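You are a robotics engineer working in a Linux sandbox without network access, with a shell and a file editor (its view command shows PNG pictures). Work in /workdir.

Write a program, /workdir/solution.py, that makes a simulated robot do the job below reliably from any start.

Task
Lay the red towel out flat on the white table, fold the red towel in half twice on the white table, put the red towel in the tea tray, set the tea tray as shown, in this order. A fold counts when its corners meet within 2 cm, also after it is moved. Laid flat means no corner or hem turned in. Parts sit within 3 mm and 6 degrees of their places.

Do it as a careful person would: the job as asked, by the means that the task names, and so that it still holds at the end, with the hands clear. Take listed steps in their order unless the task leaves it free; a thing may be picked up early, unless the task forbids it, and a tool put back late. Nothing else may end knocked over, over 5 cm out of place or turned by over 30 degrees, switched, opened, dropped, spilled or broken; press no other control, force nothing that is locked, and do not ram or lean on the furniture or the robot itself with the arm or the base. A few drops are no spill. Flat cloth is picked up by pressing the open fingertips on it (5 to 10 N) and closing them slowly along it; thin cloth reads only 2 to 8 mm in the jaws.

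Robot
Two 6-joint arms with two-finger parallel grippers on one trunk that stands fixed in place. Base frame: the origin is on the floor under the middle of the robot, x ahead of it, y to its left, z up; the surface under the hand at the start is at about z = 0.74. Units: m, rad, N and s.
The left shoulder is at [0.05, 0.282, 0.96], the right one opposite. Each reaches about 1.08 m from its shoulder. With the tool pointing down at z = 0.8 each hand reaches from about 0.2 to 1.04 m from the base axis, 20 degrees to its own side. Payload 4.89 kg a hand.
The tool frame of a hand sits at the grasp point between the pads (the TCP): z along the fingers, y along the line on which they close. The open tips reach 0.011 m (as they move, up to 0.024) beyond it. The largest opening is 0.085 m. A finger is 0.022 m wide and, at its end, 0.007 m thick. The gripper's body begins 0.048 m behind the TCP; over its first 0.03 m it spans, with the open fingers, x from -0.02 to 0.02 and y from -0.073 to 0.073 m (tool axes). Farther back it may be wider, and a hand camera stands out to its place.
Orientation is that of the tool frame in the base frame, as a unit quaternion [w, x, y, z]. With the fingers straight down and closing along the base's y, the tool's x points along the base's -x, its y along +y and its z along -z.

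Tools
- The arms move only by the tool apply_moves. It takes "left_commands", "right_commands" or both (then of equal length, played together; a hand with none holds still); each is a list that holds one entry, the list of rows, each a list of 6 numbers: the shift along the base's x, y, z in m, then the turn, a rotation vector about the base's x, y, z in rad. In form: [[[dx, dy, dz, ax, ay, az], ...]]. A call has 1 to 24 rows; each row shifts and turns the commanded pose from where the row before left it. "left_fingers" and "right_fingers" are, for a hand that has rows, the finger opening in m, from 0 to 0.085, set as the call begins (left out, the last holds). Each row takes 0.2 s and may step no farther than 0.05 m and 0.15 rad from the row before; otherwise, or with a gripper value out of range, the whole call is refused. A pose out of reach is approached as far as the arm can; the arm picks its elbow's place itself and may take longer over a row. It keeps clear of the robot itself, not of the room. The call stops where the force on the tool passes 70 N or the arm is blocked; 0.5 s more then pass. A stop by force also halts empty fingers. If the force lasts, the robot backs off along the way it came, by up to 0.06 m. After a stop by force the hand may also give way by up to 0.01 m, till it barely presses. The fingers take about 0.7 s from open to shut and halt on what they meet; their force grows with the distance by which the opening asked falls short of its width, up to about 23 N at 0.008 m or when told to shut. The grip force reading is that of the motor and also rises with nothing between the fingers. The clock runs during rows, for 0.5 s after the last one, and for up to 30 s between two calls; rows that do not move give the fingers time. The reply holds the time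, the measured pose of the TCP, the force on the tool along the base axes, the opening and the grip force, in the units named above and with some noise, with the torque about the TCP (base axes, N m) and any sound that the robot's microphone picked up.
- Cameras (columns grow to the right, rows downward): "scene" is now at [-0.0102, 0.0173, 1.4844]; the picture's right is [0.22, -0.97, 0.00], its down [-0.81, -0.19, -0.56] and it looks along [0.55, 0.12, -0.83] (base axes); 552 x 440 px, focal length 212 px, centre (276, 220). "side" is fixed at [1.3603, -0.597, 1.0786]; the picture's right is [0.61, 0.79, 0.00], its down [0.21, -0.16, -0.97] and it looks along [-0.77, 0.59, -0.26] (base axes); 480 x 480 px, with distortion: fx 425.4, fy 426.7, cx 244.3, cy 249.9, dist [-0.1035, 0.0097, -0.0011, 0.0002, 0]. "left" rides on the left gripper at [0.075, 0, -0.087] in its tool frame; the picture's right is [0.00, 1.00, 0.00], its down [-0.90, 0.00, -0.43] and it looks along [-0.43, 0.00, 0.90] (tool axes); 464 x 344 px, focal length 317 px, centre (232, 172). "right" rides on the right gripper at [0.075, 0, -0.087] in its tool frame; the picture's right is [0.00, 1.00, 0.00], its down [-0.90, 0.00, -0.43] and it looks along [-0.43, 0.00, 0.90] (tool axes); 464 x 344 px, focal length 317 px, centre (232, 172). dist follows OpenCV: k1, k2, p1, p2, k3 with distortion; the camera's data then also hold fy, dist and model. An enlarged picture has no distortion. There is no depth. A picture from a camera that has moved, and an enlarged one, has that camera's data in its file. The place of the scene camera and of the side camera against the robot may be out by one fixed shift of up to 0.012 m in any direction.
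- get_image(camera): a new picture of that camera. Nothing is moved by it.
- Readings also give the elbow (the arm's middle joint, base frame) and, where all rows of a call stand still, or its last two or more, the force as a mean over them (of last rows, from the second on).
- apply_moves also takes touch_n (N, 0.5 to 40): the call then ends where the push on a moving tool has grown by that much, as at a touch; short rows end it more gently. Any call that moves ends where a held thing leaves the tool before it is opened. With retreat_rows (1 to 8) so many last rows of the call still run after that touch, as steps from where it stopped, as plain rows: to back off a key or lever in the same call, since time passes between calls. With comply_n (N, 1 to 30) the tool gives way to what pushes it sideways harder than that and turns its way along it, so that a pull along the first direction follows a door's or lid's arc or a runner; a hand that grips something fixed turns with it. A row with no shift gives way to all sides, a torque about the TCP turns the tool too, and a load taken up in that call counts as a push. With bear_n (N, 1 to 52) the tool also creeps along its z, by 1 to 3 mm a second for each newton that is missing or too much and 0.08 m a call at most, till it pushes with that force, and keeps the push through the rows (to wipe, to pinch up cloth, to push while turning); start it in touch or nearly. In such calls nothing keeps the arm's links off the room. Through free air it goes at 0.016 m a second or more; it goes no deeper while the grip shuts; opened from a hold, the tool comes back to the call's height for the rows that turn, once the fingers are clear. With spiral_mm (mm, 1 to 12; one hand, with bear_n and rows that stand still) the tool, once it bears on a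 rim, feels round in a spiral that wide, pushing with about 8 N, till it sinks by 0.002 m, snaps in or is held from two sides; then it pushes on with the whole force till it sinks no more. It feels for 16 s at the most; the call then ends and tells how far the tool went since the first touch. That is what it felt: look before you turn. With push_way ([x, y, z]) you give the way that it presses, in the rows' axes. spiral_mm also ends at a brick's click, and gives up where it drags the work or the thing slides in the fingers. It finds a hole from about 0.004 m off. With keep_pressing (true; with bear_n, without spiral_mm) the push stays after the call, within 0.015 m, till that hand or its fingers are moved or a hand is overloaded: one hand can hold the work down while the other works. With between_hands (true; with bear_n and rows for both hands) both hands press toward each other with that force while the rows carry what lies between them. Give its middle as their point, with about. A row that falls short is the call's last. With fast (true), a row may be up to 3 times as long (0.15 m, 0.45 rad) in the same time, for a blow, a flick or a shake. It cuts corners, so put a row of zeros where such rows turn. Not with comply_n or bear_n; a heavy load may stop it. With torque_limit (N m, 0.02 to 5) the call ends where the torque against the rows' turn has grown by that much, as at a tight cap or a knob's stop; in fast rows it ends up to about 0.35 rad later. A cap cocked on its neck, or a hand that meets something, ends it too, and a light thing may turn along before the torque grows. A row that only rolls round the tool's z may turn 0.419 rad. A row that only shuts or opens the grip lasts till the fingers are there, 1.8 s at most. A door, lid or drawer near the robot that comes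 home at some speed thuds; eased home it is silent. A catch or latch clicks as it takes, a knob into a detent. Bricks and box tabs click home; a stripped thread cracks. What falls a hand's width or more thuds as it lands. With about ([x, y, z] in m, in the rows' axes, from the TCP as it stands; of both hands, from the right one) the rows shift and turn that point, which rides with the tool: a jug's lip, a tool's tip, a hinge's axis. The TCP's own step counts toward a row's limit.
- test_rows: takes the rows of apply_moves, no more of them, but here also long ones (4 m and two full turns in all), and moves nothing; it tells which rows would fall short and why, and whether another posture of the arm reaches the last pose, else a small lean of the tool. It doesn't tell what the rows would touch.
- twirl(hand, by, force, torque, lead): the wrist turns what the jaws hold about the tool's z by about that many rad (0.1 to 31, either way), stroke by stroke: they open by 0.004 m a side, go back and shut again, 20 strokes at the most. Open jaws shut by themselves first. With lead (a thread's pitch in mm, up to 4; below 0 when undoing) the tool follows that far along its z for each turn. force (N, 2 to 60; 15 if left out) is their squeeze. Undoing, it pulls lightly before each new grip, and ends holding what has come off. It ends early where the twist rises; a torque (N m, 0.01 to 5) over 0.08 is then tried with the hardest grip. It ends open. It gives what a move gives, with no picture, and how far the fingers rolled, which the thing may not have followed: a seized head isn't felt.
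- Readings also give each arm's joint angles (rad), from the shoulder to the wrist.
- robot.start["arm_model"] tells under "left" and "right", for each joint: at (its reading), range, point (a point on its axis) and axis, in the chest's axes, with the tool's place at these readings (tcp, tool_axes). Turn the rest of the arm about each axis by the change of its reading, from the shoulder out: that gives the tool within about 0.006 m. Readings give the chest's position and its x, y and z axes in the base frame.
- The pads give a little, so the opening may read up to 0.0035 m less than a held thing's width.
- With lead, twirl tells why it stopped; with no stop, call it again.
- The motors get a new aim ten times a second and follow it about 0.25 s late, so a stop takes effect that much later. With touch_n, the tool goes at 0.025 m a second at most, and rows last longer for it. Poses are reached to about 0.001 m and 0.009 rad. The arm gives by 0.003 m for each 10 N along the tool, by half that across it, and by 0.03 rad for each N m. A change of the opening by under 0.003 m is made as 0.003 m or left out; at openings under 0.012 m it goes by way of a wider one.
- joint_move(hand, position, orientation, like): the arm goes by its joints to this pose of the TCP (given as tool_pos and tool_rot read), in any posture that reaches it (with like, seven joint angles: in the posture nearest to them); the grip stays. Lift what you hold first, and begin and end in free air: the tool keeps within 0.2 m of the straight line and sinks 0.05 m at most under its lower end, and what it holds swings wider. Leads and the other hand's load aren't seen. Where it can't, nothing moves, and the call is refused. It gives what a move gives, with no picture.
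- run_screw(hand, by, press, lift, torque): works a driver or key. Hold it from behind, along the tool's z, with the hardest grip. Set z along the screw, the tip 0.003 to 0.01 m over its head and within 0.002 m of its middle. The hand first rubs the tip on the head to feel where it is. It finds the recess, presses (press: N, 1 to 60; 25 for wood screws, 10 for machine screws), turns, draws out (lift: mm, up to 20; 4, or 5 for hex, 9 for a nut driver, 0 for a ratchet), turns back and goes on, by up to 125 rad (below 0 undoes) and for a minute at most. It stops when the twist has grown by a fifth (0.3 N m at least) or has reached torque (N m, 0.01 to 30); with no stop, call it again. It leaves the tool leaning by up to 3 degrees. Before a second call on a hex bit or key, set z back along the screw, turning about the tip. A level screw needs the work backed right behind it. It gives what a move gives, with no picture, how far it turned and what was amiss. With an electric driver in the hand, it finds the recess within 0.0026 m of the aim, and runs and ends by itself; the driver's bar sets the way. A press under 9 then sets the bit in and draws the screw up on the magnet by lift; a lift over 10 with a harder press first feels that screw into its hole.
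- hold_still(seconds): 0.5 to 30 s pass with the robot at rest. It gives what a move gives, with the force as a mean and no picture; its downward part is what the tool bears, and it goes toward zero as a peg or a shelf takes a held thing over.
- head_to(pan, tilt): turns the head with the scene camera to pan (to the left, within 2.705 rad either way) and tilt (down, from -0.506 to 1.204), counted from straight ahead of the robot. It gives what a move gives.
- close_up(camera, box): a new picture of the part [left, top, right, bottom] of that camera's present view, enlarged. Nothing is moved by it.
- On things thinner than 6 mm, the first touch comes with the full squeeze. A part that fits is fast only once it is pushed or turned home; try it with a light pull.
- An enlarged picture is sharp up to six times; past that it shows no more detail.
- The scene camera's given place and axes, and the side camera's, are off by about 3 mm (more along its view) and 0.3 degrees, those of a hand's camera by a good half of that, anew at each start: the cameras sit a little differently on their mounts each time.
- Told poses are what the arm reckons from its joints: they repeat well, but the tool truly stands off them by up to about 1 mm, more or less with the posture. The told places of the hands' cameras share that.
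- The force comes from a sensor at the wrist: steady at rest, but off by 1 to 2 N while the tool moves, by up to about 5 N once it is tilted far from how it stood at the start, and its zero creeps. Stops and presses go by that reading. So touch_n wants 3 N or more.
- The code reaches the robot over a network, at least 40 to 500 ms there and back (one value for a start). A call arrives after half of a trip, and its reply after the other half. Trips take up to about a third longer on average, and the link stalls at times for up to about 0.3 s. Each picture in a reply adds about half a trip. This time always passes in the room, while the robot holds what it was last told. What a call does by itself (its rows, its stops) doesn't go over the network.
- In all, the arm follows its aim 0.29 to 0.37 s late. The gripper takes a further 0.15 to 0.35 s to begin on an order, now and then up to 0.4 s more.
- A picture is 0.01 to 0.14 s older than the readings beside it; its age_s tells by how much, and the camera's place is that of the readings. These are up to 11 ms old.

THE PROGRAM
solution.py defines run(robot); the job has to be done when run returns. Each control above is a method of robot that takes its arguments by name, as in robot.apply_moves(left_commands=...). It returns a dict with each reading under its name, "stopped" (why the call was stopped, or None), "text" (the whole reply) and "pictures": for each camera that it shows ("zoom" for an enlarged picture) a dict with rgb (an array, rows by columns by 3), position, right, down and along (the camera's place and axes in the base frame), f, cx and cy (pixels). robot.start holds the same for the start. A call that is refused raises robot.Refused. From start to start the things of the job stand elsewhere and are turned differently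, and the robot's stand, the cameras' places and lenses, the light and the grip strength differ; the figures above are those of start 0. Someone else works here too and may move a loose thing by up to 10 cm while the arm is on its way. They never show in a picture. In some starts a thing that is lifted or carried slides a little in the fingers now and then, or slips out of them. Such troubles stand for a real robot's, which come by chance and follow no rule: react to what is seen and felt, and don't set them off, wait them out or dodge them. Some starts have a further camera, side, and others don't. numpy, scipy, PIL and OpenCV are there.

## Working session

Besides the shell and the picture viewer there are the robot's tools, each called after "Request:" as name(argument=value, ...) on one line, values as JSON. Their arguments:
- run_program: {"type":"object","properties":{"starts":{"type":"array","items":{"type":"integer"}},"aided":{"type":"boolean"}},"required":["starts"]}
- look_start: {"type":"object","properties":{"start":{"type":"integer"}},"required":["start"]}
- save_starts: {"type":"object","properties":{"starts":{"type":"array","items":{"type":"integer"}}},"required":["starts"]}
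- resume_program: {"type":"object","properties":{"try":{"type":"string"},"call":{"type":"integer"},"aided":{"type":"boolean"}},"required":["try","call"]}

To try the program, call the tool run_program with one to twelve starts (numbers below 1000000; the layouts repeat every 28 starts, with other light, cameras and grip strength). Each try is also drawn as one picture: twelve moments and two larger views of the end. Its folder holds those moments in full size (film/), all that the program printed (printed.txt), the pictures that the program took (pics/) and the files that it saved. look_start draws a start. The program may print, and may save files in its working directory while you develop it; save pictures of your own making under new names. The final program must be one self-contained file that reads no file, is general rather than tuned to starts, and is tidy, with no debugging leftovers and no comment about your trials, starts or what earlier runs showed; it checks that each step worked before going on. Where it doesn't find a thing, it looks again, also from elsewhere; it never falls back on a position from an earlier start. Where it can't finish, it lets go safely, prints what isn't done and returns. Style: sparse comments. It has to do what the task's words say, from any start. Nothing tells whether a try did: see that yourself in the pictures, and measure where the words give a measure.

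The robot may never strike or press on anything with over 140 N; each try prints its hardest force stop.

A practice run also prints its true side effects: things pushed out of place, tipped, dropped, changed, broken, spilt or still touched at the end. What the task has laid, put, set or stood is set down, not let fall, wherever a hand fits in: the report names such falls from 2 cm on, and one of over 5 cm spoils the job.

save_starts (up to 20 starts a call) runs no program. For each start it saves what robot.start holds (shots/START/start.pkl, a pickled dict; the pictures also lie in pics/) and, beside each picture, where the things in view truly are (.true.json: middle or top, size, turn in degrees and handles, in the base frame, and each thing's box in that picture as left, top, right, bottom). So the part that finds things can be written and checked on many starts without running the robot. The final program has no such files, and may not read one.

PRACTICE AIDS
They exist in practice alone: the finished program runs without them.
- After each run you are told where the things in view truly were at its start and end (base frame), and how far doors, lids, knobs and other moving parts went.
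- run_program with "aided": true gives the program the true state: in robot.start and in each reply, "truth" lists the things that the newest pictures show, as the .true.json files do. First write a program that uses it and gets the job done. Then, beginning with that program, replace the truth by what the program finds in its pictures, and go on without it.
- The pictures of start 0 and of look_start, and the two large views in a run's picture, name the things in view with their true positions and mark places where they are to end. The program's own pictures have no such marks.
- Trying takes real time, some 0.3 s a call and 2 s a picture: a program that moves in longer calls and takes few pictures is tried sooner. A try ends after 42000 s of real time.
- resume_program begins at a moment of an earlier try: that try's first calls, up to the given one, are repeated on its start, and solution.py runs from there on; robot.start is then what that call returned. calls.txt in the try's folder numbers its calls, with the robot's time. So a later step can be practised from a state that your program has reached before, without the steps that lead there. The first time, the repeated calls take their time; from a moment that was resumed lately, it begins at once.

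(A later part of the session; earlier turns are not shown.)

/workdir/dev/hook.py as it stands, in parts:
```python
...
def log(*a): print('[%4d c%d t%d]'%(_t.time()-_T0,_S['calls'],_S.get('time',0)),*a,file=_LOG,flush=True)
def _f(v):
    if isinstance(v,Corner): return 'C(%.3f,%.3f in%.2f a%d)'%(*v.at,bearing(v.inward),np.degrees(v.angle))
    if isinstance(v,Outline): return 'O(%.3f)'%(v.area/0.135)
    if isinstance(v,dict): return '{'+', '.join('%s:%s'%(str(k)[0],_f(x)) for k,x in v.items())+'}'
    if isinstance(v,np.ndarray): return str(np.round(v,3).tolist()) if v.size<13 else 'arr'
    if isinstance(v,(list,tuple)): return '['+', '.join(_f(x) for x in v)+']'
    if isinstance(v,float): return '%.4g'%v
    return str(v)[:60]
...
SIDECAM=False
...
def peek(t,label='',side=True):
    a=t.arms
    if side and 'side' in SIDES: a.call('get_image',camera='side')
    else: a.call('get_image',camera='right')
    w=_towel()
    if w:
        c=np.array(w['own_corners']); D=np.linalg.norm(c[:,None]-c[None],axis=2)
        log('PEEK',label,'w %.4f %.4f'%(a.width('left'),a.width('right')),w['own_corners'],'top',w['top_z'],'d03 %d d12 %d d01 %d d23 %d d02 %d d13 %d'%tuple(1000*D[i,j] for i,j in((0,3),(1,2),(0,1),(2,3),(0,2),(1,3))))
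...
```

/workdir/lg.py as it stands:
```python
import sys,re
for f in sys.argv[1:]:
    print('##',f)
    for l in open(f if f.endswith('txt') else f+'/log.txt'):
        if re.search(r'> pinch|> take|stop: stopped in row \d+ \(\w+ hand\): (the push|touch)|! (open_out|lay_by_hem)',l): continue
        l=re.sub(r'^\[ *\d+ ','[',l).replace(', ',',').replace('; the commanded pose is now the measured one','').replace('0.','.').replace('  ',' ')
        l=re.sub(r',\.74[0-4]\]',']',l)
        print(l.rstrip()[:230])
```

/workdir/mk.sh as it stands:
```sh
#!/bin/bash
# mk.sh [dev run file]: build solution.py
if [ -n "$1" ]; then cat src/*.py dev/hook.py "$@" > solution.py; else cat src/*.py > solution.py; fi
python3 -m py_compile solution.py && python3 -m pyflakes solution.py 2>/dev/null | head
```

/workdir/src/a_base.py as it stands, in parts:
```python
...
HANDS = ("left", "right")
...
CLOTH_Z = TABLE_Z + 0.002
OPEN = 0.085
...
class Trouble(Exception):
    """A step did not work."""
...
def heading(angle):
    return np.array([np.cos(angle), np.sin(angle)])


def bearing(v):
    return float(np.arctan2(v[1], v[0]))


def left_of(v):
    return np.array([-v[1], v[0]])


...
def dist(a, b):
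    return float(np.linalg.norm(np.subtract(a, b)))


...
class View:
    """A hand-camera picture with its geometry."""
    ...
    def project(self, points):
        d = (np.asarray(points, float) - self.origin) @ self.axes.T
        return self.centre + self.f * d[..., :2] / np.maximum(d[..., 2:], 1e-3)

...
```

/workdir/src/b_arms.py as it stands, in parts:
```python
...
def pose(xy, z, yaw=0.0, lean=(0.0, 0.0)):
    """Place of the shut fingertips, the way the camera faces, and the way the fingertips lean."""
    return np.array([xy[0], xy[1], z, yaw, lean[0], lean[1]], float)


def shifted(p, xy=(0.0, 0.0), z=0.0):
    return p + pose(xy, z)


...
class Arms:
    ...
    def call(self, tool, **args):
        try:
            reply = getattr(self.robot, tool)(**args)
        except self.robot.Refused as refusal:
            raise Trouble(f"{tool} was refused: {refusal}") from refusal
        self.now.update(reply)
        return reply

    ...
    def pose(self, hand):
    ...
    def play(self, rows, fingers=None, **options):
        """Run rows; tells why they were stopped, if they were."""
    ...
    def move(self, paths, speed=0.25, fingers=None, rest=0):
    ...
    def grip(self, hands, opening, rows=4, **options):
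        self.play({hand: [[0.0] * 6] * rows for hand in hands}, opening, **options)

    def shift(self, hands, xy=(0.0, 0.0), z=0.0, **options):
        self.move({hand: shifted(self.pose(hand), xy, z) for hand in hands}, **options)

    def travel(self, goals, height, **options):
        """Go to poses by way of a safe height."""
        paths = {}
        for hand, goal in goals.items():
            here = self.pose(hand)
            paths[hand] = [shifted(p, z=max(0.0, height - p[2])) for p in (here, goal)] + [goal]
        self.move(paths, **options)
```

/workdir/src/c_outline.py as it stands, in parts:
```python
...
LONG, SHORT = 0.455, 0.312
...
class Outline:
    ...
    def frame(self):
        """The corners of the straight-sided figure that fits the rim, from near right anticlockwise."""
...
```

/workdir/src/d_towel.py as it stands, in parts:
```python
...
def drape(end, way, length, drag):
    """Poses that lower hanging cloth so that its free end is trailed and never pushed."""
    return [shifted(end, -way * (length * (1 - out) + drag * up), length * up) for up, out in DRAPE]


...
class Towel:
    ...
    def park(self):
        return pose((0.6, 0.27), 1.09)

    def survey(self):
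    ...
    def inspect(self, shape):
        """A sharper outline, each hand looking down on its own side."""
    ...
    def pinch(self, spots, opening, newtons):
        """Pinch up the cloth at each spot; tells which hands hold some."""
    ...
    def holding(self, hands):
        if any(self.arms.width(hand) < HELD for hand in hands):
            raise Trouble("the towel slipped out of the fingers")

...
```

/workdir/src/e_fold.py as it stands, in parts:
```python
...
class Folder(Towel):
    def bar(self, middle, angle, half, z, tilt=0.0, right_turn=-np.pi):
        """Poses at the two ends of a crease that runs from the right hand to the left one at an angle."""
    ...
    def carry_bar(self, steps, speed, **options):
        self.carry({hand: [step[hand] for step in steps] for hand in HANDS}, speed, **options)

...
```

View /workdir/v/m1.png

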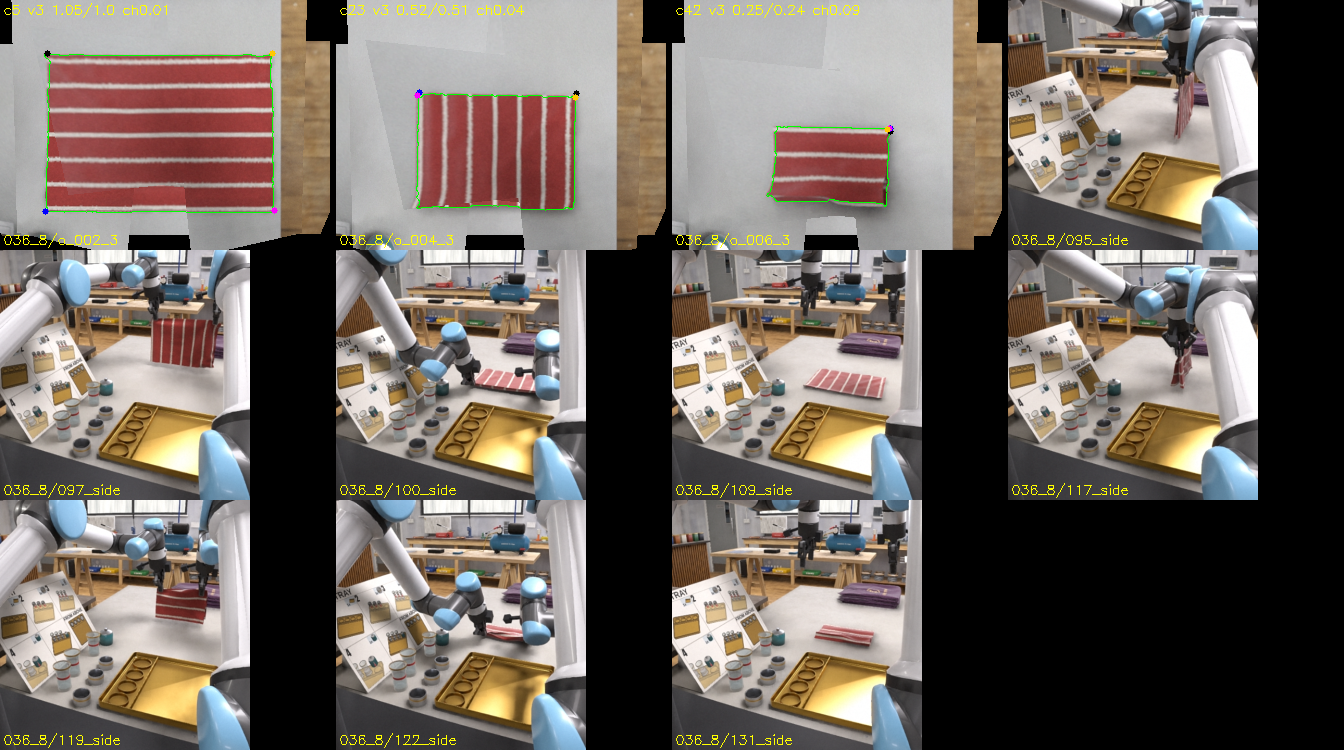

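```bash
cd /workdir && cat >> src/e_fold.py <<'EOF'

    def put_in(self, frame, middle, angle, floor):
        """Take the folded towel by its spine and lay it in the tray, whose long way is at an angle."""
        arms = self.arms
        opening, inset = 0.06, 0.026
        start = bearing(frame[3] - frame[0])
        half = dist(frame[0], frame[3]) / 2 - inset
        spot = (frame[0] + frame[3]) / 2 - (opening / 2 - 0.008) * left_of(heading(start))
        spots = self.bar(spot, start, half, CLOTH_Z, right_turn=0.0)
        arms.travel({hand: shifted(p, z=0.1) for hand, p in spots.items()}, 0.9, fingers=opening)
        if len(self.pinch(spots, opening, 5)) < 2:
            raise Trouble("the folded towel could not be pinched")
        length, way = SHORT / 2 - 0.03, left_of(heading(angle))
        top = floor + length + 0.08
        path = drape(pose(middle + (SHORT / 4 - 0.026) * way, floor + 0.016), way, length, 0.04)
        self.carry_bar([self.bar(spot + 0.02 * s * X, start, half, CLOTH_Z + s * (top - CLOTH_Z), 0.2 * s, 0.0)
                        for s in (0.3, 0.6, 1)], 0.12)
        self.carry_bar([self.bar(spot + s * (path[0][:2] - spot), start + s * (angle - start), half, top, 0.2, 0.0)
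                        for s in np.linspace(0.1, 1, 7)], 0.12, rest=4)
        self.carry_bar([self.bar(p[:2], angle, half, p[2], tilt, 0.0)
                        for p, tilt in zip(path, np.linspace(0.2, 0.5, len(path)))], 0.1)
        arms.grip(HANDS, 0.026, 3)
        arms.shift(HANDS, 0.03 * way, 0.055, speed=0.1)
EOF
cat > dev/r3.py <<'EOF'
ROUNDS=4; SIDECAM=True
def run(robot):
    arms=Arms(robot); t=Folder(arms); t.mid=-0.039
    try:
        fr=t.inspect(t.survey()).frame(); log('frame',_f(fr))
        t.put_in(fr,np.array([0.395,-0.138]),0.0,0.746)
        peek(t,'in')
        arms.travel({'left':t.park(),'right':pose((0.33,-0.138),0.97)},0.9,fingers=OPEN); peek(t,'in',False)
    except Trouble as e: log('END',e); peek(t)
EOF
./mk.sh dev/r3.py && python3 dev/mock.py | cut -c1-200 | tail -4; tail -2 runs/036_start8/calls.txt
```

```text
[   1 c5 t5] frame [[0.679, -0.265], [0.981, -0.265], [0.981, 0.185], [0.679, 0.185]]
[   1 c6 t7] > pinch {l:[0.701, 0.159, 0.742, -1.571, -0.0, -0.05], r:[0.701, -0.239, 0.742, 1.571, 0.0, 0.05]} 0.06 5
[   1 c10 t13] < pinch [left, right] w 0.0030 0.0030 

102 235.2 s get_image
103 236.1 s get_image
```

Request:
resume_program(try="036_start8", call=103, aided=true)

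```text
start 8: the program ran to its end; ended at 281 s after 23 calls; force stops 0; side effects: none; picture: runs/037_start8/film.png
truly, at the start (base frame, m): red towel middle [0.93, -0.049, 0.768], its own corners [[0.955, -0.044, 0.741], [1.036, -0.049, 0.741], [0.87, -0.022, 0.755], [0.772, -0.105, 0.743]], 17% lying open; white table top [0.87, 0.085, 0.74], turned 0.0 degrees; tea tray top [0.395, -0.138, 0.744], turned 0.0 degrees; glass holder middle [0.256, 0.097, 0.755], turned 16.0 degrees; gold-rimmed tea glass middle [0.291, 0.177, 0.78], turned 1.0 degrees; glass holder middle [0.357, 0.107, 0.755], turned -4.0 degrees; gold-rimmed tea glass middle [0.367, 0.192, 0.78], turned -4.0 degrees; glass holder middle [0.442, 0.113, 0.755], turned 164.0 degrees; gold-rimmed tea glass middle [0.507, 0.193, 0.78], turned 142.0 degrees; sugar shaker middle [0.605, 0.191, 0.772], turned 1.0 degrees; tea tray leaflet middle [0.44, 0.344, 0.873], turned 0.0 degrees; tea tray middle [0.395, -0.095, 0.752], turned 0.0 degrees; fixings tray middle [0.66, 0.57, 0.82], turned 90.0 degrees; upholstery button middle [0.52, 0.59, 0.806], turned 90.0 degrees; upholstery button middle [0.52, 0.635, 0.806], turned 90.0 degrees
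truly, at the end (base frame, m): red towel middle [0.386, -0.123, 0.751], its own corners [[0.291, -0.222, 0.749], [0.269, -0.175, 0.75], [0.269, -0.18, 0.749], [0.277, -0.19, 0.749]], 25% lying open; white table top [0.87, 0.085, 0.74], turned 0.0 degrees; tea tray top [0.395, -0.138, 0.744], turned 0.0 degrees; glass holder middle [0.256, 0.097, 0.755], turned 16.0 degrees; gold-rimmed tea glass middle [0.291, 0.177, 0.78], turned 1.0 degrees; glass holder middle [0.357, 0.107, 0.755], turned -4.0 degrees; gold-rimmed tea glass middle [0.367, 0.192, 0.78], turned -4.0 degrees; glass holder middle [0.442, 0.113, 0.755], turned 164.0 degrees; gold-rimmed tea glass middle [0.507, 0.193, 0.78], turned 142.0 degrees; sugar shaker middle [0.605, 0.191, 0.772], turned 1.0 degrees; tea tray middle [0.395, -0.095, 0.752], turned 0.0 degrees; tea tray leaflet middle [0.44, 0.344, 0.873], turned 0.0 degrees; button press lever middle [0.375, 0.582, 1.125], turned to -0.0 degrees (shut 0.0, open 80.0); button press ram middle [0.36, 0.55, 0.896], slid to 0.0 (shut 0.0, open 0.042); fixings tray middle [0.66, 0.57, 0.82], turned 90.0 degrees
truly, parts that move: button press lever turns from 0 (shut) to 80 (open) degrees: -0 at the start, -0 to -0 on the way, -0 at the end; button press ram slides from 0 (shut) to 42 (open) mm: 0 at the start, 0 to 0 on the way, 0 at the end
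```

```bash
cd /workdir && python3 lg.py runs/037_start8 | grep -E "PEEK|frame|pinch|stop|END" | cut -c1-200; python3 - <<'EOF'
import glob,cv2,numpy as np
f=sorted(glob.glob('/workdir/runs/037_start8/pics/*side.png'))[-4:]+sorted(glob.glob('/workdir/runs/037_start8/pics/*right.png'))[-1:]
ims=[cv2.imread(x) for x in f]
ims=[cv2.resize(i[100:,:] if i.shape[0]==480 else i,(430,340)) for i in ims]; ims.append(ims[0]*0)
cv2.imwrite('/workdir/v/m1.png',np.vstack([np.hstack(ims[:3]),np.hstack(ims[3:6])]))
EOF
```

```text
[c5 t244] frame [[.693,-.151],[.842,-.154],[.846,.069],[.699,.079]]
[c10 t256] < pinch [left,right] w .0053 .0073
[c12 t258] PEEK bar w .0053 .0073 [[.727,-.135,.805],[.751,-.155,.862],[.738,-.16,.854],[.728,-.146,.838]] top .983 d03 34 d12 16 d01 64 d23 23 d02 56 d13 34
[c15 t265] PEEK bar w .0053 .0066 [[.293,-.257,.806],[.274,-.276,.865],[.271,-.266,.854],[.282,-.254,.84]] top .982 d03 35 d12 15 d01 64 d23 21 d02 53 d13 34
[c17 t270] PEEK bar w .0049 .0066 [[.291,-.222,.749],[.269,-.174,.751],[.269,-.179,.749],[.277,-.19,.749]] top .79 d03 34 d12 5 d01 52 d23 13 d02 48 d13 18
[c20 t273] PEEK in w .0259 .0255 [[.291,-.222,.749],[.269,-.175,.75],[.269,-.18,.749],[.277,-.19,.749]] top .778 d03 34 d12 5 d01 51 d23 12 d02 47 d13 17
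[c23 t280] PEEK in w .0851 .0851 [[.291,-.222,.749],[.269,-.175,.75],[.269,-.18,.749],[.277,-.19,.749]] top .778 d03 34 d12 5 d01 51 d23 12 d02 47 d13 17
```

View /workdir/v/m1.png

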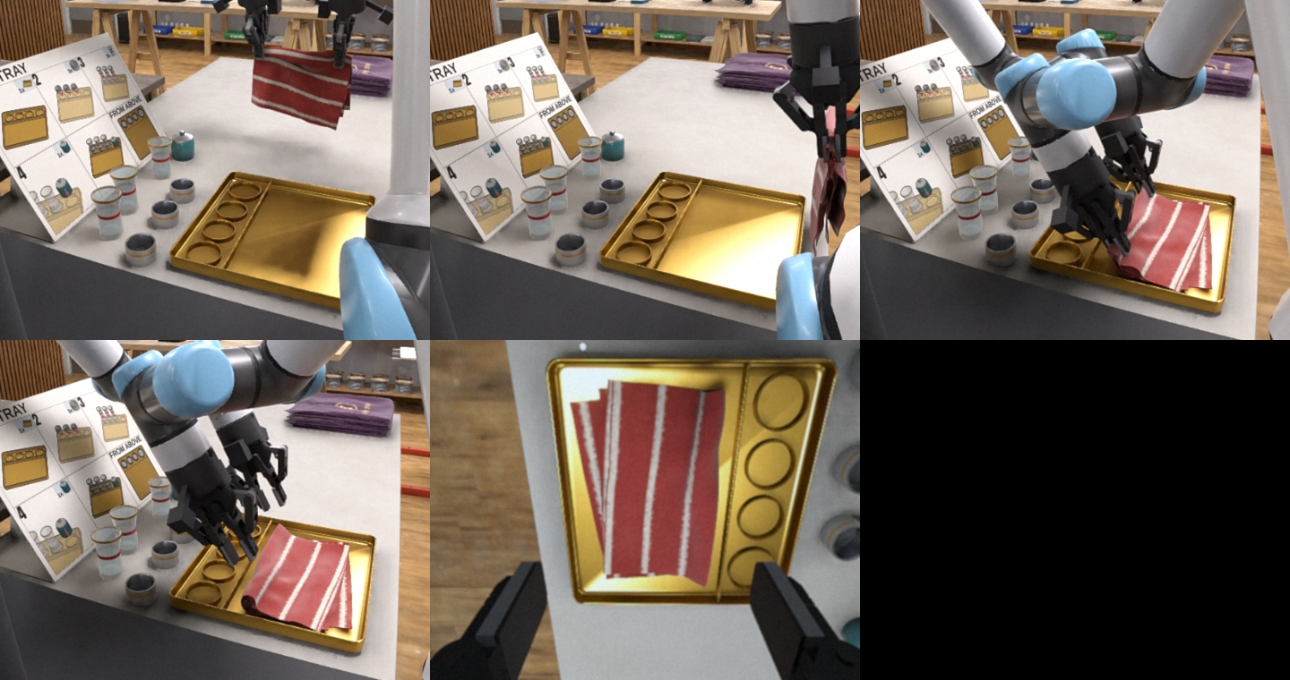

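```bash
cd /workdir && python3 - <<'EOF'
s=open('src/e_fold.py').read()
a=s.index("        opening, inset = 0.06, 0.026"); b=s.index("        length, way = SHORT / 2")
s=s[:a]+'''        opening, bite, inset = 0.048, 0.032, 0.028
        start = bearing(frame[3] - frame[0])
        half, inward = dist(frame[0], frame[3]) / 2 - inset, -left_of(heading(start))
        spot = (frame[0] + frame[3]) / 2 + bite * inward
        spots = self.bar(spot - opening / 2 * inward, start, half, CLOTH_Z, 0.12, 0.0)
        arms.travel({hand: shifted(p, z=0.1) for hand, p in spots.items()}, 0.9, fingers=opening)
        arms.move({hand: shifted(p, z=0.004) for hand, p in spots.items()}, 0.1)
        arms.grip(HANDS, opening, 4, bear_n=4)
        # The inner finger stays where it is, so that the layers do not slide over each other.
        widths = np.linspace(opening, 0.006, 5)
        for wide, narrow in zip(widths, widths[1:]):
            step = [*((wide - narrow) / 2 * inward), 0.0, 0.0, 0.0, 0.0]
            arms.play({hand: [step, [0.0] * 6, [0.0] * 6] for hand in HANDS}, narrow * (narrow > 0.01), bear_n=4)
            if SIDECAM: peek(self, 'step')
        self.holding(HANDS)
'''+s[b:]
s=s.replace("length, way = SHORT / 2 - 0.03,","length, way = SHORT / 2 - bite,").replace("(SHORT / 4 - 0.026) * way","(SHORT / 4 - bite) * way")
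open('src/e_fold.py','w').write(s)
EOF
./mk.sh dev/r3.py && python3 dev/mock.py | cut -c1-200 | tail -1; cat > sv.sh <<'EOF'
#!/bin/bash
# sv.sh run nside nright : montage of the last side and right pictures
python3 - "$@" <<'PY'
import glob,cv2,numpy as np,sys
r=sys.argv[1]; n=int(sys.argv[2]); m=int(sys.argv[3])
f=(sorted(glob.glob('/workdir/runs/%s/pics/*side.png'%r))[-n:] if n else [])+(sorted(glob.glob('/workdir/runs/%s/pics/*right.png'%r))[-m:] if m else [])
ims=[cv2.imread(x) for x in f]
ims=[cv2.resize(i[100:,:] if i.shape[0]==480 else i,(400,310)) for i in ims]
while len(ims)%3: ims.append(ims[0]*0)
cv2.imwrite('/workdir/v/m1.png',np.vstack([np.hstack(ims[i:i+3]) for i in range(0,len(ims),3)]))
PY
EOF
chmod +x sv.sh
```

```text
(no output)
```

Request:
resume_program(try="036_start8", call=103, aided=true)

```text
start 8: the program ran to its end; ended at 283 s after 29 calls; force stops 0; side effects: none; picture: runs/038_start8/film.png
truly, at the start (base frame, m): red towel middle [0.93, -0.049, 0.768], its own corners [[0.955, -0.044, 0.741], [1.036, -0.049, 0.741], [0.87, -0.022, 0.755], [0.772, -0.105, 0.743]], 17% lying open; white table top [0.87, 0.085, 0.74], turned 0.0 degrees; tea tray top [0.395, -0.138, 0.744], turned 0.0 degrees; glass holder middle [0.256, 0.097, 0.755], turned 16.0 degrees; gold-rimmed tea glass middle [0.291, 0.177, 0.78], turned 1.0 degrees; glass holder middle [0.357, 0.107, 0.755], turned -4.0 degrees; gold-rimmed tea glass middle [0.367, 0.192, 0.78], turned -4.0 degrees; glass holder middle [0.442, 0.113, 0.755], turned 164.0 degrees; gold-rimmed tea glass middle [0.507, 0.193, 0.78], turned 142.0 degrees; sugar shaker middle [0.605, 0.191, 0.772], turned 1.0 degrees; tea tray leaflet middle [0.44, 0.344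, 0.873], turned 0.0 degrees; tea tray middle [0.395, -0.095, 0.752], turned 0.0 degrees; fixings tray middle [0.66, 0.57, 0.82], turned 90.0 degrees; upholstery button middle [0.52, 0.59, 0.806], turned 90.0 degrees; upholstery button middle [0.52, 0.635, 0.806], turned 90.0 degrees
truly, at the end (base frame, m): red towel middle [0.394, -0.146, 0.75], its own corners [[0.289, -0.223, 0.745], [0.286, -0.226, 0.755], [0.311, -0.241, 0.77], [0.293, -0.223, 0.751]], 25% lying open; white table top [0.87, 0.085, 0.74], turned 0.0 degrees; tea tray top [0.395, -0.138, 0.744], turned 0.0 degrees; glass holder middle [0.256, 0.097, 0.755], turned 16.0 degrees; gold-rimmed tea glass middle [0.291, 0.177, 0.78], turned 1.0 degrees; glass holder middle [0.357, 0.107, 0.755], turned -4.0 degrees; gold-rimmed tea glass middle [0.367, 0.192, 0.78], turned -4.0 degrees; glass holder middle [0.442, 0.113, 0.755], turned 164.0 degrees; gold-rimmed tea glass middle [0.507, 0.193, 0.78], turned 142.0 degrees; sugar shaker middle [0.605, 0.191, 0.772], turned 1.0 degrees; tea tray middle [0.395, -0.095, 0.752], turned 0.0 degrees; tea tray leaflet middle [0.44, 0.344, 0.873], turned 0.0 degrees; button press lever middle [0.375, 0.582, 1.125], turned to -0.0 degrees (shut 0.0, open 80.0); button press ram middle [0.36, 0.55, 0.896], slid to 0.0 (shut 0.0, open 0.042); fixings tray middle [0.66, 0.57, 0.82], turned 90.0 degrees
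truly, parts that move: button press lever turns from 0 (shut) to 80 (open) degrees: -0 at the start, -0 to -0 on the way, -0 at the end; button press ram slides from 0 (shut) to 42 (open) mm: 0 at the start, 0 to 0 on the way, 0 at the end
```

```bash
cd /workdir && python3 lg.py runs/038_start8 | grep -E "PEEK|frame|pinch|stop|END" | cut -c1-200; ./sv.sh 038_start8 5 1
```

```text
[c5 t244] frame [[.693,-.151],[.842,-.154],[.846,.069],[.698,.08]]
[c10 t252] PEEK step w .0381 .0385 [[.836,-.157],[.843,-.155,.749],[.842,-.154,.747],[.84,-.151,.745]] top .766 d03 8 d12 2 d01 10 d23 4 d02 9 d13 6
[c12 t253] PEEK step w .0273 .0276 [[.836,-.157],[.843,-.154,.749],[.842,-.154,.747],[.84,-.151,.745]] top .766 d03 8 d12 2 d01 11 d23 4 d02 9 d13 5
[c14 t255] PEEK step w .0164 .0157 [[.838,-.156],[.845,-.153,.748],[.844,-.154,.747],[.842,-.151,.745]] top .769 d03 7 d12 1 d01 10 d23 4 d02 8 d13 4
[c16 t257] PEEK step w .0053 .0032 [[.838,-.156],[.848,-.151,.747],[.845,-.153,.746],[.843,-.15,.745]] top .774 d03 8 d12 3 d01 12 d23 3 d02 9 d13 5
[c18 t260] PEEK bar w .0053 .0028 [[.726,-.134,.805],[.766,-.142,.816],[.759,-.116,.788],[.742,-.131,.809]] top .972 d03 16 d12 38 d01 42 d23 30 d02 41 d13 27
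[c21 t267] PEEK bar w .0053 .0028 [[.291,-.249,.808],[.287,-.275,.817],[.312,-.272,.79],[.297,-.26,.813]] top .973 d03 13 d12 36 d01 27 d23 29 d02 35 d13 18
[c23 t271] PEEK bar w .0049 .0028 [[.29,-.223,.745],[.287,-.225,.755],[.311,-.241,.77],[.293,-.222,.751]] top .784 d03 6 d12 32 d01 10 d23 32 d02 37 d13 7
[c26 t275] PEEK in w .0259 .0255 [[.289,-.223,.745],[.286,-.226,.755],[.311,-.241,.77],[.293,-.223,.751]] top .778 d03 7 d12 32 d01 10 d23 31 d02 37 d13 8
[c29 t282] PEEK in w .0851 .0851 [[.289,-.223,.745],[.286,-.226,.755],[.311,-.241,.77],[.293,-.223,.751]] top .778 d03 7 d12 32 d01 10 d23 31 d02 37 d13 8
```

View /workdir/v/m1.png

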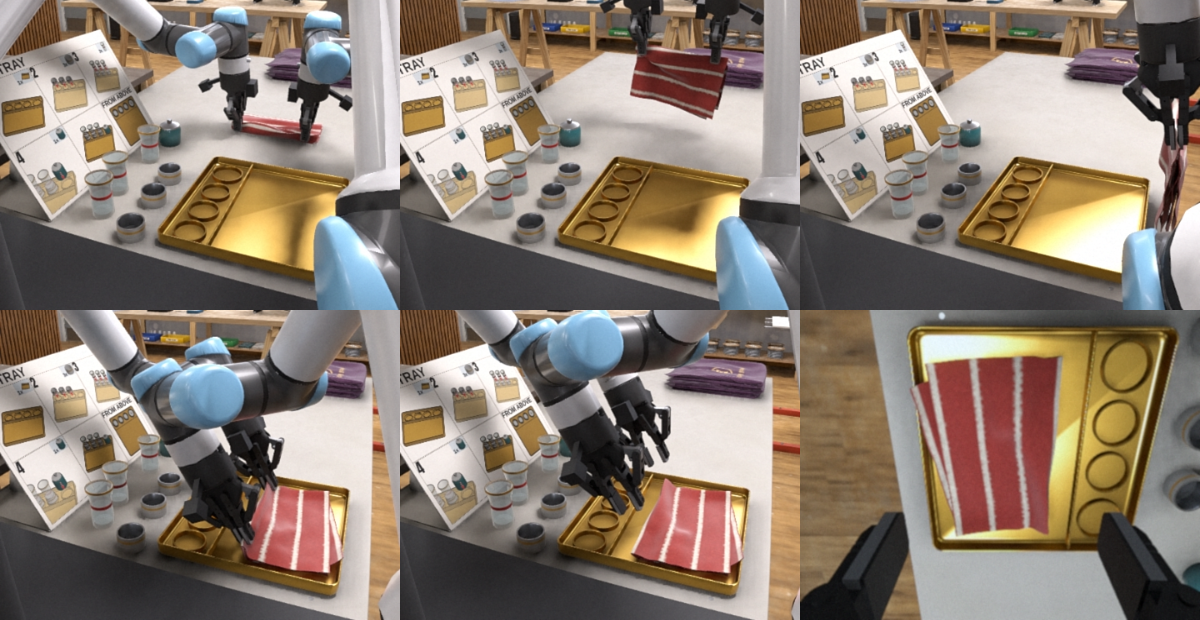

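```bash
cd /workdir && sed -i 's/opening, bite, inset = 0.048, 0.032, 0.028/opening, bite, inset = 0.064, 0.048, 0.028/; s/widths = np.linspace(opening, 0.006, 5)/widths = np.linspace(opening, 0.006, 6)/; s/CLOTH_Z, 0.12, 0.0)/CLOTH_Z, 0.1, 0.0)/' src/e_fold.py && sed -i 's/arms.move({hand: shifted(p, z=0.004) for hand, p in spots.items()}, 0.1)/arms.move({hand: shifted(p, z=0.0) for hand, p in spots.items()}, 0.1)/' src/e_fold.py && ./mk.sh dev/r3.py
```

```text
(no output)
```

Request:
resume_program(try="036_start8", call=103, aided=true)

```text
start 8: the program ran to its end; ended at 286 s after 31 calls; force stops 0; side effects: none; picture: runs/039_start8/film.png
truly, at the start (base frame, m): red towel middle [0.93, -0.049, 0.768], its own corners [[0.955, -0.044, 0.741], [1.036, -0.049, 0.741], [0.87, -0.022, 0.755], [0.772, -0.105, 0.743]], 17% lying open; white table top [0.87, 0.085, 0.74], turned 0.0 degrees; tea tray top [0.395, -0.138, 0.744], turned 0.0 degrees; glass holder middle [0.256, 0.097, 0.755], turned 16.0 degrees; gold-rimmed tea glass middle [0.291, 0.177, 0.78], turned 1.0 degrees; glass holder middle [0.357, 0.107, 0.755], turned -4.0 degrees; gold-rimmed tea glass middle [0.367, 0.192, 0.78], turned -4.0 degrees; glass holder middle [0.442, 0.113, 0.755], turned 164.0 degrees; gold-rimmed tea glass middle [0.507, 0.193, 0.78], turned 142.0 degrees; sugar shaker middle [0.605, 0.191, 0.772], turned 1.0 degrees; tea tray leaflet middle [0.44, 0.344, 0.873], turned 0.0 degrees; tea tray middle [0.395, -0.095, 0.752], turned 0.0 degrees; fixings tray middle [0.66, 0.57, 0.82], turned 90.0 degrees; upholstery button middle [0.52, 0.59, 0.806], turned 90.0 degrees; upholstery button middle [0.52, 0.635, 0.806], turned 90.0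 degrees
truly, at the end (base frame, m): red towel middle [0.379, -0.144, 0.751], its own corners [[0.271, -0.225, 0.745], [0.281, -0.208, 0.754], [0.271, -0.218, 0.752], [0.273, -0.218, 0.75]], 24% lying open; white table top [0.87, 0.085, 0.74], turned 0.0 degrees; tea tray top [0.395, -0.138, 0.744], turned 0.0 degrees; glass holder middle [0.256, 0.097, 0.755], turned 16.0 degrees; gold-rimmed tea glass middle [0.291, 0.177, 0.78], turned 1.0 degrees; glass holder middle [0.357, 0.107, 0.755], turned -4.0 degrees; gold-rimmed tea glass middle [0.367, 0.192, 0.78], turned -4.0 degrees; glass holder middle [0.442, 0.113, 0.755], turned 164.0 degrees; gold-rimmed tea glass middle [0.507, 0.193, 0.78], turned 142.0 degrees; sugar shaker middle [0.605, 0.191, 0.772], turned 1.0 degrees; tea tray middle [0.395, -0.095, 0.752], turned 0.0 degrees; tea tray leaflet middle [0.44, 0.344, 0.873], turned 0.0 degrees; button press lever middle [0.375, 0.582, 1.125], turned to -0.0 degrees (shut 0.0, open 80.0); button press ram middle [0.36, 0.55, 0.896], slid to 0.0 (shut 0.0, open 0.042); fixings tray middle [0.66, 0.57, 0.82], turned 90.0 degrees
truly, parts that move: button press lever turns from 0 (shut) to 80 (open) degrees: -0 at the start, -0 to -0 on the way, -0 at the end; button press ram slides from 0 (shut) to 42 (open) mm: 0 at the start, 0 to 0 on the way, 0 at the end
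```

```bash
cd /workdir && python3 lg.py runs/039_start8 | grep -E "PEEK|frame|pinch|stop|END" | cut -c1-200; ./sv.sh 039_start8 2 1
```

```text
[c5 t244] frame [[.693,-.151],[.842,-.154],[.846,.069],[.698,.08]]
[c10 t252] PEEK step w .0532 .0532 [[.835,-.157],[.839,-.157,.748],[.841,-.155,.747],[.84,-.152,.745]] top .768 d03 8 d12 3 d01 8 d23 3 d02 8 d13 5
[c12 t254] PEEK step w .0416 .0388 [[.834,-.158],[.837,-.158,.748],[.839,-.156,.747],[.838,-.153,.745]] top .768 d03 7 d12 3 d01 7 d23 3 d02 8 d13 5
[c14 t256] PEEK step w .0297 .0297 [[.835,-.159],[.837,-.158,.748],[.841,-.157,.747],[.84,-.153,.745]] top .771 d03 8 d12 4 d01 7 d23 4 d02 8 d13 6
[c16 t258] PEEK step w .0175 .0185 [[.837,-.159],[.839,-.157,.748],[.843,-.156,.747],[.841,-.153,.745]] top .773 d03 8 d12 4 d01 7 d23 4 d02 9 d13 5
[c18 t260] PEEK step w .0056 .0073 [[.838,-.16],[.834,-.158,.75],[.845,-.158,.747],[.843,-.155,.745]] top .773 d03 8 d12 11 d01 10 d23 4 d02 9 d13 10
[c20 t263] PEEK bar w .0056 .0059 [[.749,-.153,.81],[.78,-.143,.833],[.773,-.154,.822],[.763,-.147,.819]] top .961 d03 17 d12 17 d01 39 d23 12 d02 26 d13 22
[c23 t270] PEEK bar w .0056 .0056 [[.276,-.255,.813],[.289,-.282,.836],[.277,-.28,.826],[.283,-.268,.822]] top .964 d03 17 d12 15 d01 37 d23 13 d02 28 d13 20
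[c25 t275] PEEK bar w .0056 .0056 [[.272,-.22,.745],[.283,-.203,.754],[.273,-.212,.752],[.274,-.213,.75]] top .79 d03 8 d12 13 d01 22 d23 2 d02 10 d13 14
[c28 t278] PEEK in w .0262 .0255 [[.271,-.225,.745],[.281,-.208,.754],[.271,-.218,.752],[.273,-.218,.75]] top .778 d03 8 d12 14 d01 21 d23 2 d02 9 d13 13
[c31 t285] PEEK in w .0851 .0851 [[.271,-.225,.745],[.281,-.208,.754],[.271,-.218,.752],[.273,-.218,.75]] top .778 d03 8 d12 14 d01 21 d23 2 d02 9 d13 13
```

View /workdir/v/m1.png

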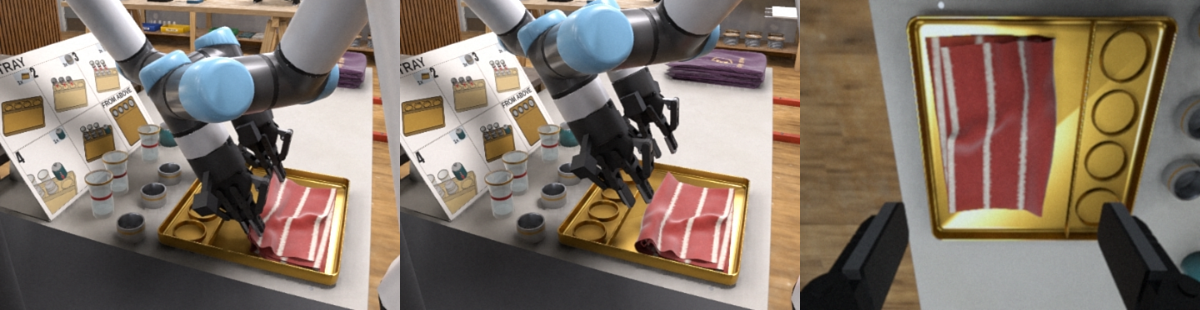

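```bash
cd /workdir && python3 - <<'EOF'
s=open('src/e_fold.py').read()
s=s.replace("step = [*((wide - narrow) / 2 * inward)","step = [*((wide - narrow) * 0.72 * inward)")
s=s.replace("            if SIDECAM: peek(self, 'step')\n","")
s=s.replace("(SHORT / 4 - bite) * way","(SHORT / 4 - bite + 0.012) * way")
s=s.replace("        self.holding(HANDS)\n        length","        self.holding(HANDS)\n        peek(self,'shut')\n        length")
open('src/e_fold.py','w').write(s)
EOF
./mk.sh dev/r3.py
```

```text
(no output)
```

Request:
resume_program(try="036_start8", call=103, aided=true)

```text
start 8: the program ran to its end; ended at 286 s after 27 calls; force stops 0; side effects: none; picture: runs/040_start8/film.png
truly, at the start (base frame, m): red towel middle [0.93, -0.049, 0.768], its own corners [[0.955, -0.044, 0.741], [1.036, -0.049, 0.741], [0.87, -0.022, 0.755], [0.772, -0.105, 0.743]], 17% lying open; white table top [0.87, 0.085, 0.74], turned 0.0 degrees; tea tray top [0.395, -0.138, 0.744], turned 0.0 degrees; glass holder middle [0.256, 0.097, 0.755], turned 16.0 degrees; gold-rimmed tea glass middle [0.291, 0.177, 0.78], turned 1.0 degrees; glass holder middle [0.357, 0.107, 0.755], turned -4.0 degrees; gold-rimmed tea glass middle [0.367, 0.192, 0.78], turned -4.0 degrees; glass holder middle [0.442, 0.113, 0.755], turned 164.0 degrees; gold-rimmed tea glass middle [0.507, 0.193, 0.78], turned 142.0 degrees; sugar shaker middle [0.605, 0.191, 0.772], turned 1.0 degrees; tea tray leaflet middle [0.44, 0.344, 0.873], turned 0.0 degrees; tea tray middle [0.395, -0.095, 0.752], turned 0.0 degrees; fixings tray middle [0.66, 0.57, 0.82], turned 90.0 degrees; upholstery button middle [0.52, 0.59, 0.806], turned 90.0 degrees; upholstery button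 middle [0.52, 0.635, 0.806], turned 90.0 degrees
truly, at the end (base frame, m): red towel middle [0.38, -0.129, 0.75], its own corners [[0.268, -0.2, 0.745], [0.264, -0.186, 0.752], [0.268, -0.197, 0.751], [0.275, -0.201, 0.75]], 24% lying open; white table top [0.87, 0.085, 0.74], turned 0.0 degrees; tea tray top [0.395, -0.138, 0.744], turned 0.0 degrees; glass holder middle [0.256, 0.097, 0.755], turned 16.0 degrees; gold-rimmed tea glass middle [0.291, 0.177, 0.78], turned 1.0 degrees; glass holder middle [0.357, 0.107, 0.755], turned -4.0 degrees; gold-rimmed tea glass middle [0.367, 0.192, 0.78], turned -4.0 degrees; glass holder middle [0.442, 0.113, 0.755], turned 164.0 degrees; gold-rimmed tea glass middle [0.507, 0.193, 0.78], turned 142.0 degrees; sugar shaker middle [0.605, 0.191, 0.772], turned 1.0 degrees; tea tray middle [0.395, -0.095, 0.752], turned 0.0 degrees; tea tray leaflet middle [0.44, 0.344, 0.873], turned 0.0 degrees; button press lever middle [0.375, 0.582, 1.125], turned to -0.0 degrees (shut 0.0, open 80.0); button press ram middle [0.36, 0.55, 0.896], slid to 0.0 (shut 0.0, open 0.042); fixings tray middle [0.66, 0.57, 0.82], turned 90.0 degrees
truly, parts that move: button press lever turns from 0 (shut) to 80 (open) degrees: -0 at the start, -0 to -0 on the way, -0 at the end; button press ram slides from 0 (shut) to 42 (open) mm: 0 at the start, 0 to 0 on the way, 0 at the end
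```

```bash
cd /workdir && python3 lg.py runs/040_start8 | grep -E "PEEK|frame|pinch|stop|END" | cut -c1-200; ./sv.sh 040_start8 2 1
```

```text
[c5 t244] frame [[.694,-.151],[.842,-.154],[.846,.07],[.698,.08]]
[c14 t260] PEEK shut w .0063 .0080 [[.846,-.167],[.846,-.166,.749],[.85,-.166,.748],[.851,-.161,.746]] top .773 d03 9 d12 4 d01 8 d23 5 d02 8 d13 7
[c16 t263] PEEK bar w .0063 .0080 [[.74,-.16,.822],[.766,-.163,.844],[.762,-.164,.834],[.751,-.154,.824]] top .963 d03 12 d12 10 d01 34 d23 17 d02 25 d13 26
[c19 t270] PEEK bar w .0059 .0073 [[.27,-.238,.823],[.267,-.257,.846],[.268,-.25,.833],[.28,-.248,.825]] top .965 d03 14 d12 14 d01 29 d23 14 d02 15 d13 26
[c21 t275] PEEK bar w .0059 .0073 [[.267,-.199,.745],[.263,-.184,.752],[.267,-.195,.75],[.275,-.2,.75]] top .79 d03 9 d12 11 d01 17 d23 9 d02 6 d13 20
[c24 t278] PEEK in w .0259 .0262 [[.268,-.2,.745],[.264,-.186,.752],[.268,-.197,.751],[.275,-.201,.75]] top .775 d03 8 d12 11 d01 16 d23 8 d02 6 d13 18
[c27 t285] PEEK in w .0851 .0851 [[.268,-.2,.745],[.264,-.186,.752],[.268,-.197,.751],[.275,-.201,.75]] top .775 d03 8 d12 11 d01 16 d23 8 d02 6 d13 18
```

View /workdir/v/m1.png

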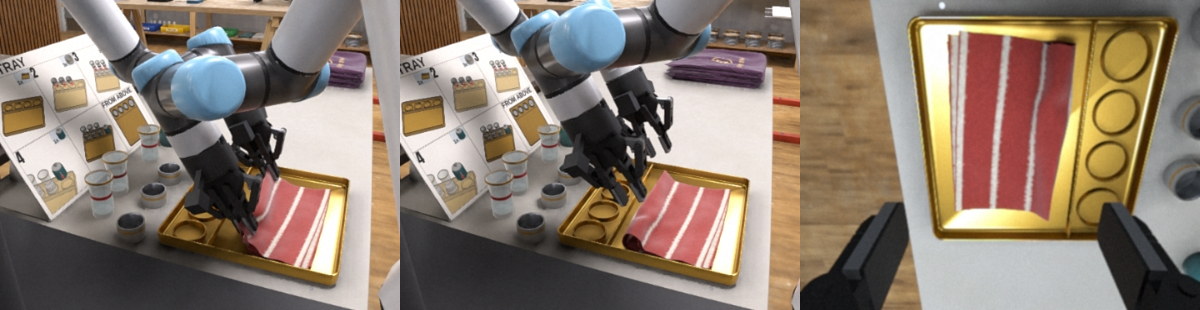

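```bash
cd /workdir && cat >> dev/hook.py <<'EOF'
def zoom(t,p,half,name):
    a=t.arms; v=View(a.call('get_image',camera='side')['pictures']['side']); u=v.project(np.array([p]))[0]
    r=a.call('close_up',camera='side',box=[int(u[0]-half),int(u[1]-half),int(u[0]+half),int(u[1]+half)])
    _S['n']+=1; cv2.imwrite('z_%03d_%s.png'%(_S['n'],name),cv2.resize(np.asarray(r['pictures']['zoom']['rgb'])[...,::-1],(250,250),interpolation=cv2.INTER_AREA))
EOF
cat > dev/r4.py <<'EOF'
ROUNDS=4; SIDECAM=False
def run(robot):
    arms=Arms(robot); t=Folder(arms); t.mid=-0.039
    frame=np.array([[.694,-.151],[.842,-.154],[.846,.07],[.698,.08]])
    Z=lambda n:(zoom(t,[0.73,-0.14,0.765],24,n),peek(t,n))
    Z('start')
    opening, bite, inset = 0.06, 0.044, 0.028
    start = bearing(frame[3] - frame[0])
    half, inward = dist(frame[0], frame[3]) / 2 - inset, -left_of(heading(start))
    spot = (frame[0] + frame[3]) / 2 + bite * inward
    spots = t.bar(spot - opening / 2 * inward, start, half, CLOTH_Z, 0.1, 0.0)
    arms.travel({hand: shifted(p, z=0.1) for hand, p in spots.items()}, 0.9, fingers=opening)
    arms.move(spots, 0.1)
    arms.grip(HANDS, opening, 4, bear_n=4); Z('down')
    widths = np.linspace(opening, 0.006, 6)
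    for wide, narrow, dt in zip(widths, widths[1:],(0.03,0.07,0.12,0.14,0.14)):
        step = [*((wide - narrow) / 2 * inward - dt*0.022*inward), 0.0, 0.0, -dt, 0.0]
        arms.play({hand: [step, [0.0] * 6, [0.0] * 6] for hand in HANDS}, narrow * (narrow > 0.01), bear_n=4); Z('w%d'%(narrow*1000))
    arms.shift(HANDS,z=0.02); Z('up')
    arms.shift(HANDS,z=0.17,speed=0.12,rest=3); peek(t,'hang'); zoom(t,[0.73,-0.14,0.88],55,'hang')
EOF
./mk.sh dev/r4.py
```

```text
(no output)
```

Request:
resume_program(try="036_start8", call=103, aided=true)

```text
start 8: the program ran to its end; ended at 258 s after 37 calls; force stops 0; side effects: tt towel is still touched; picture: runs/041_start8/film.png
truly, at the start (base frame, m): red towel middle [0.93, -0.049, 0.768], its own corners [[0.955, -0.044, 0.741], [1.036, -0.049, 0.741], [0.87, -0.022, 0.755], [0.772, -0.105, 0.743]], 17% lying open; white table top [0.87, 0.085, 0.74], turned 0.0 degrees; tea tray top [0.395, -0.138, 0.744], turned 0.0 degrees; glass holder middle [0.256, 0.097, 0.755], turned 16.0 degrees; gold-rimmed tea glass middle [0.291, 0.177, 0.78], turned 1.0 degrees; glass holder middle [0.357, 0.107, 0.755], turned -4.0 degrees; gold-rimmed tea glass middle [0.367, 0.192, 0.78], turned -4.0 degrees; glass holder middle [0.442, 0.113, 0.755], turned 164.0 degrees; gold-rimmed tea glass middle [0.507, 0.193, 0.78], turned 142.0 degrees; sugar shaker middle [0.605, 0.191, 0.772], turned 1.0 degrees; tea tray leaflet middle [0.44, 0.344, 0.873], turned 0.0 degrees; tea tray middle [0.395, -0.095, 0.752], turned 0.0 degrees; fixings tray middle [0.66, 0.57, 0.82], turned 90.0 degrees; upholstery button middle [0.52, 0.59, 0.806], turned 90.0 degrees; upholstery button middle [0.52, 0.635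, 0.806], turned 90.0 degrees
truly, at the end (base frame, m): red towel middle [0.742, -0.043, 0.888], its own corners [[0.73, -0.145, 0.798], [0.755, -0.158, 0.839], [0.738, -0.153, 0.822], [0.733, -0.136, 0.798]], 8% lying open; white table top [0.87, 0.085, 0.74], turned 0.0 degrees; tea tray top [0.395, -0.138, 0.744], turned 0.0 degrees; glass holder middle [0.256, 0.097, 0.755], turned 16.0 degrees; gold-rimmed tea glass middle [0.291, 0.177, 0.78], turned 1.0 degrees; glass holder middle [0.357, 0.107, 0.755], turned -4.0 degrees; gold-rimmed tea glass middle [0.367, 0.192, 0.78], turned -4.0 degrees; glass holder middle [0.442, 0.113, 0.755], turned 164.0 degrees; gold-rimmed tea glass middle [0.507, 0.193, 0.78], turned 142.0 degrees; sugar shaker middle [0.605, 0.191, 0.772], turned 1.0 degrees; tea tray middle [0.395, -0.095, 0.752], turned 0.0 degrees; tea tray leaflet middle [0.44, 0.344, 0.873], turned 0.0 degrees
```

```bash
cd /workdir && python3 lg.py runs/041_start8 | grep -E "PEEK|frame|pinch|stop|END" | cut -c1-200; cat > zm.sh <<'EOF'
#!/bin/bash
python3 - "$@" <<'PY'
import glob,cv2,numpy as np,sys
ims=[]
for r in sys.argv[1:]:
  for f in sorted(glob.glob('/workdir/runs/%s/z_*.png'%r)):
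    im=cv2.imread(f); cv2.putText(im,f.split('_')[-1][:-4],(3,14),0,0.5,(255,0,0),1); ims.append(im)
while len(ims)%5: ims.append(ims[0]*0)
cv2.imwrite('/workdir/v/m1.png',np.vstack([np.hstack(ims[i:i+5]) for i in range(0,len(ims),5)]))
PY
EOF
chmod +x zm.sh; ./zm.sh 041_start8
```

```text
[c3 t236] PEEK start w .0851 .0847 [[.836,-.157],[.842,-.157,.749],[.842,-.155,.747],[.84,-.152,.745]] top .767 d03 7 d12 2 d01 10 d23 4 d02 8 d13 6
[c9 t242] PEEK down w .0605 .0598 [[.836,-.157],[.839,-.157,.748],[.842,-.155,.747],[.84,-.152,.745]] top .768 d03 7 d12 3 d01 7 d23 4 d02 8 d13 5
[c13 t244] PEEK w49 w .0500 .0500 [[.835,-.158],[.837,-.158,.748],[.841,-.156,.747],[.839,-.152,.745]] top .768 d03 8 d12 4 d01 7 d23 4 d02 8 d13 7
[c17 t246] PEEK w38 w .0388 .0367 [[.835,-.158],[.837,-.158,.748],[.841,-.156,.748],[.839,-.152,.745]] top .768 d03 8 d12 4 d01 7 d23 5 d02 9 d13 7
[c21 t247] PEEK w27 w .0276 .0273 [[.84,-.158],[.84,-.159,.749],[.845,-.157,.748],[.844,-.153,.746]] top .768 d03 8 d12 5 d01 8 d23 4 d02 8 d13 7
[c25 t249] PEEK w16 w .0150 .0171 [[.848,-.156],[.841,-.159,.75],[.85,-.157,.748],[.852,-.151,.745]] top .771 d03 7 d12 9 d01 11 d23 7 d02 7 d13 14
[c29 t251] PEEK w6 w .0080 .0059 [[.859,-.153],[.839,-.159,.748],[.854,-.156,.747],[.863,-.147,.748]] top .773 d03 10 d12 15 d01 22 d23 12 d02 8 d13 26
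[c33 t253] PEEK up w .0077 .0046 [[.857,-.154],[.834,-.16,.747],[.848,-.156,.747],[.86,-.148,.748]] top .789 d03 9 d12 14 d01 24 d23 14 d02 11 d13 28
[c35 t257] PEEK hang w .0077 .0046 [[.736,-.146,.799],[.757,-.158,.84],[.743,-.153,.822],[.739,-.136,.798]] top .958 d03 10 d12 23 d01 47 d23 29 d02 25 d13 50
```

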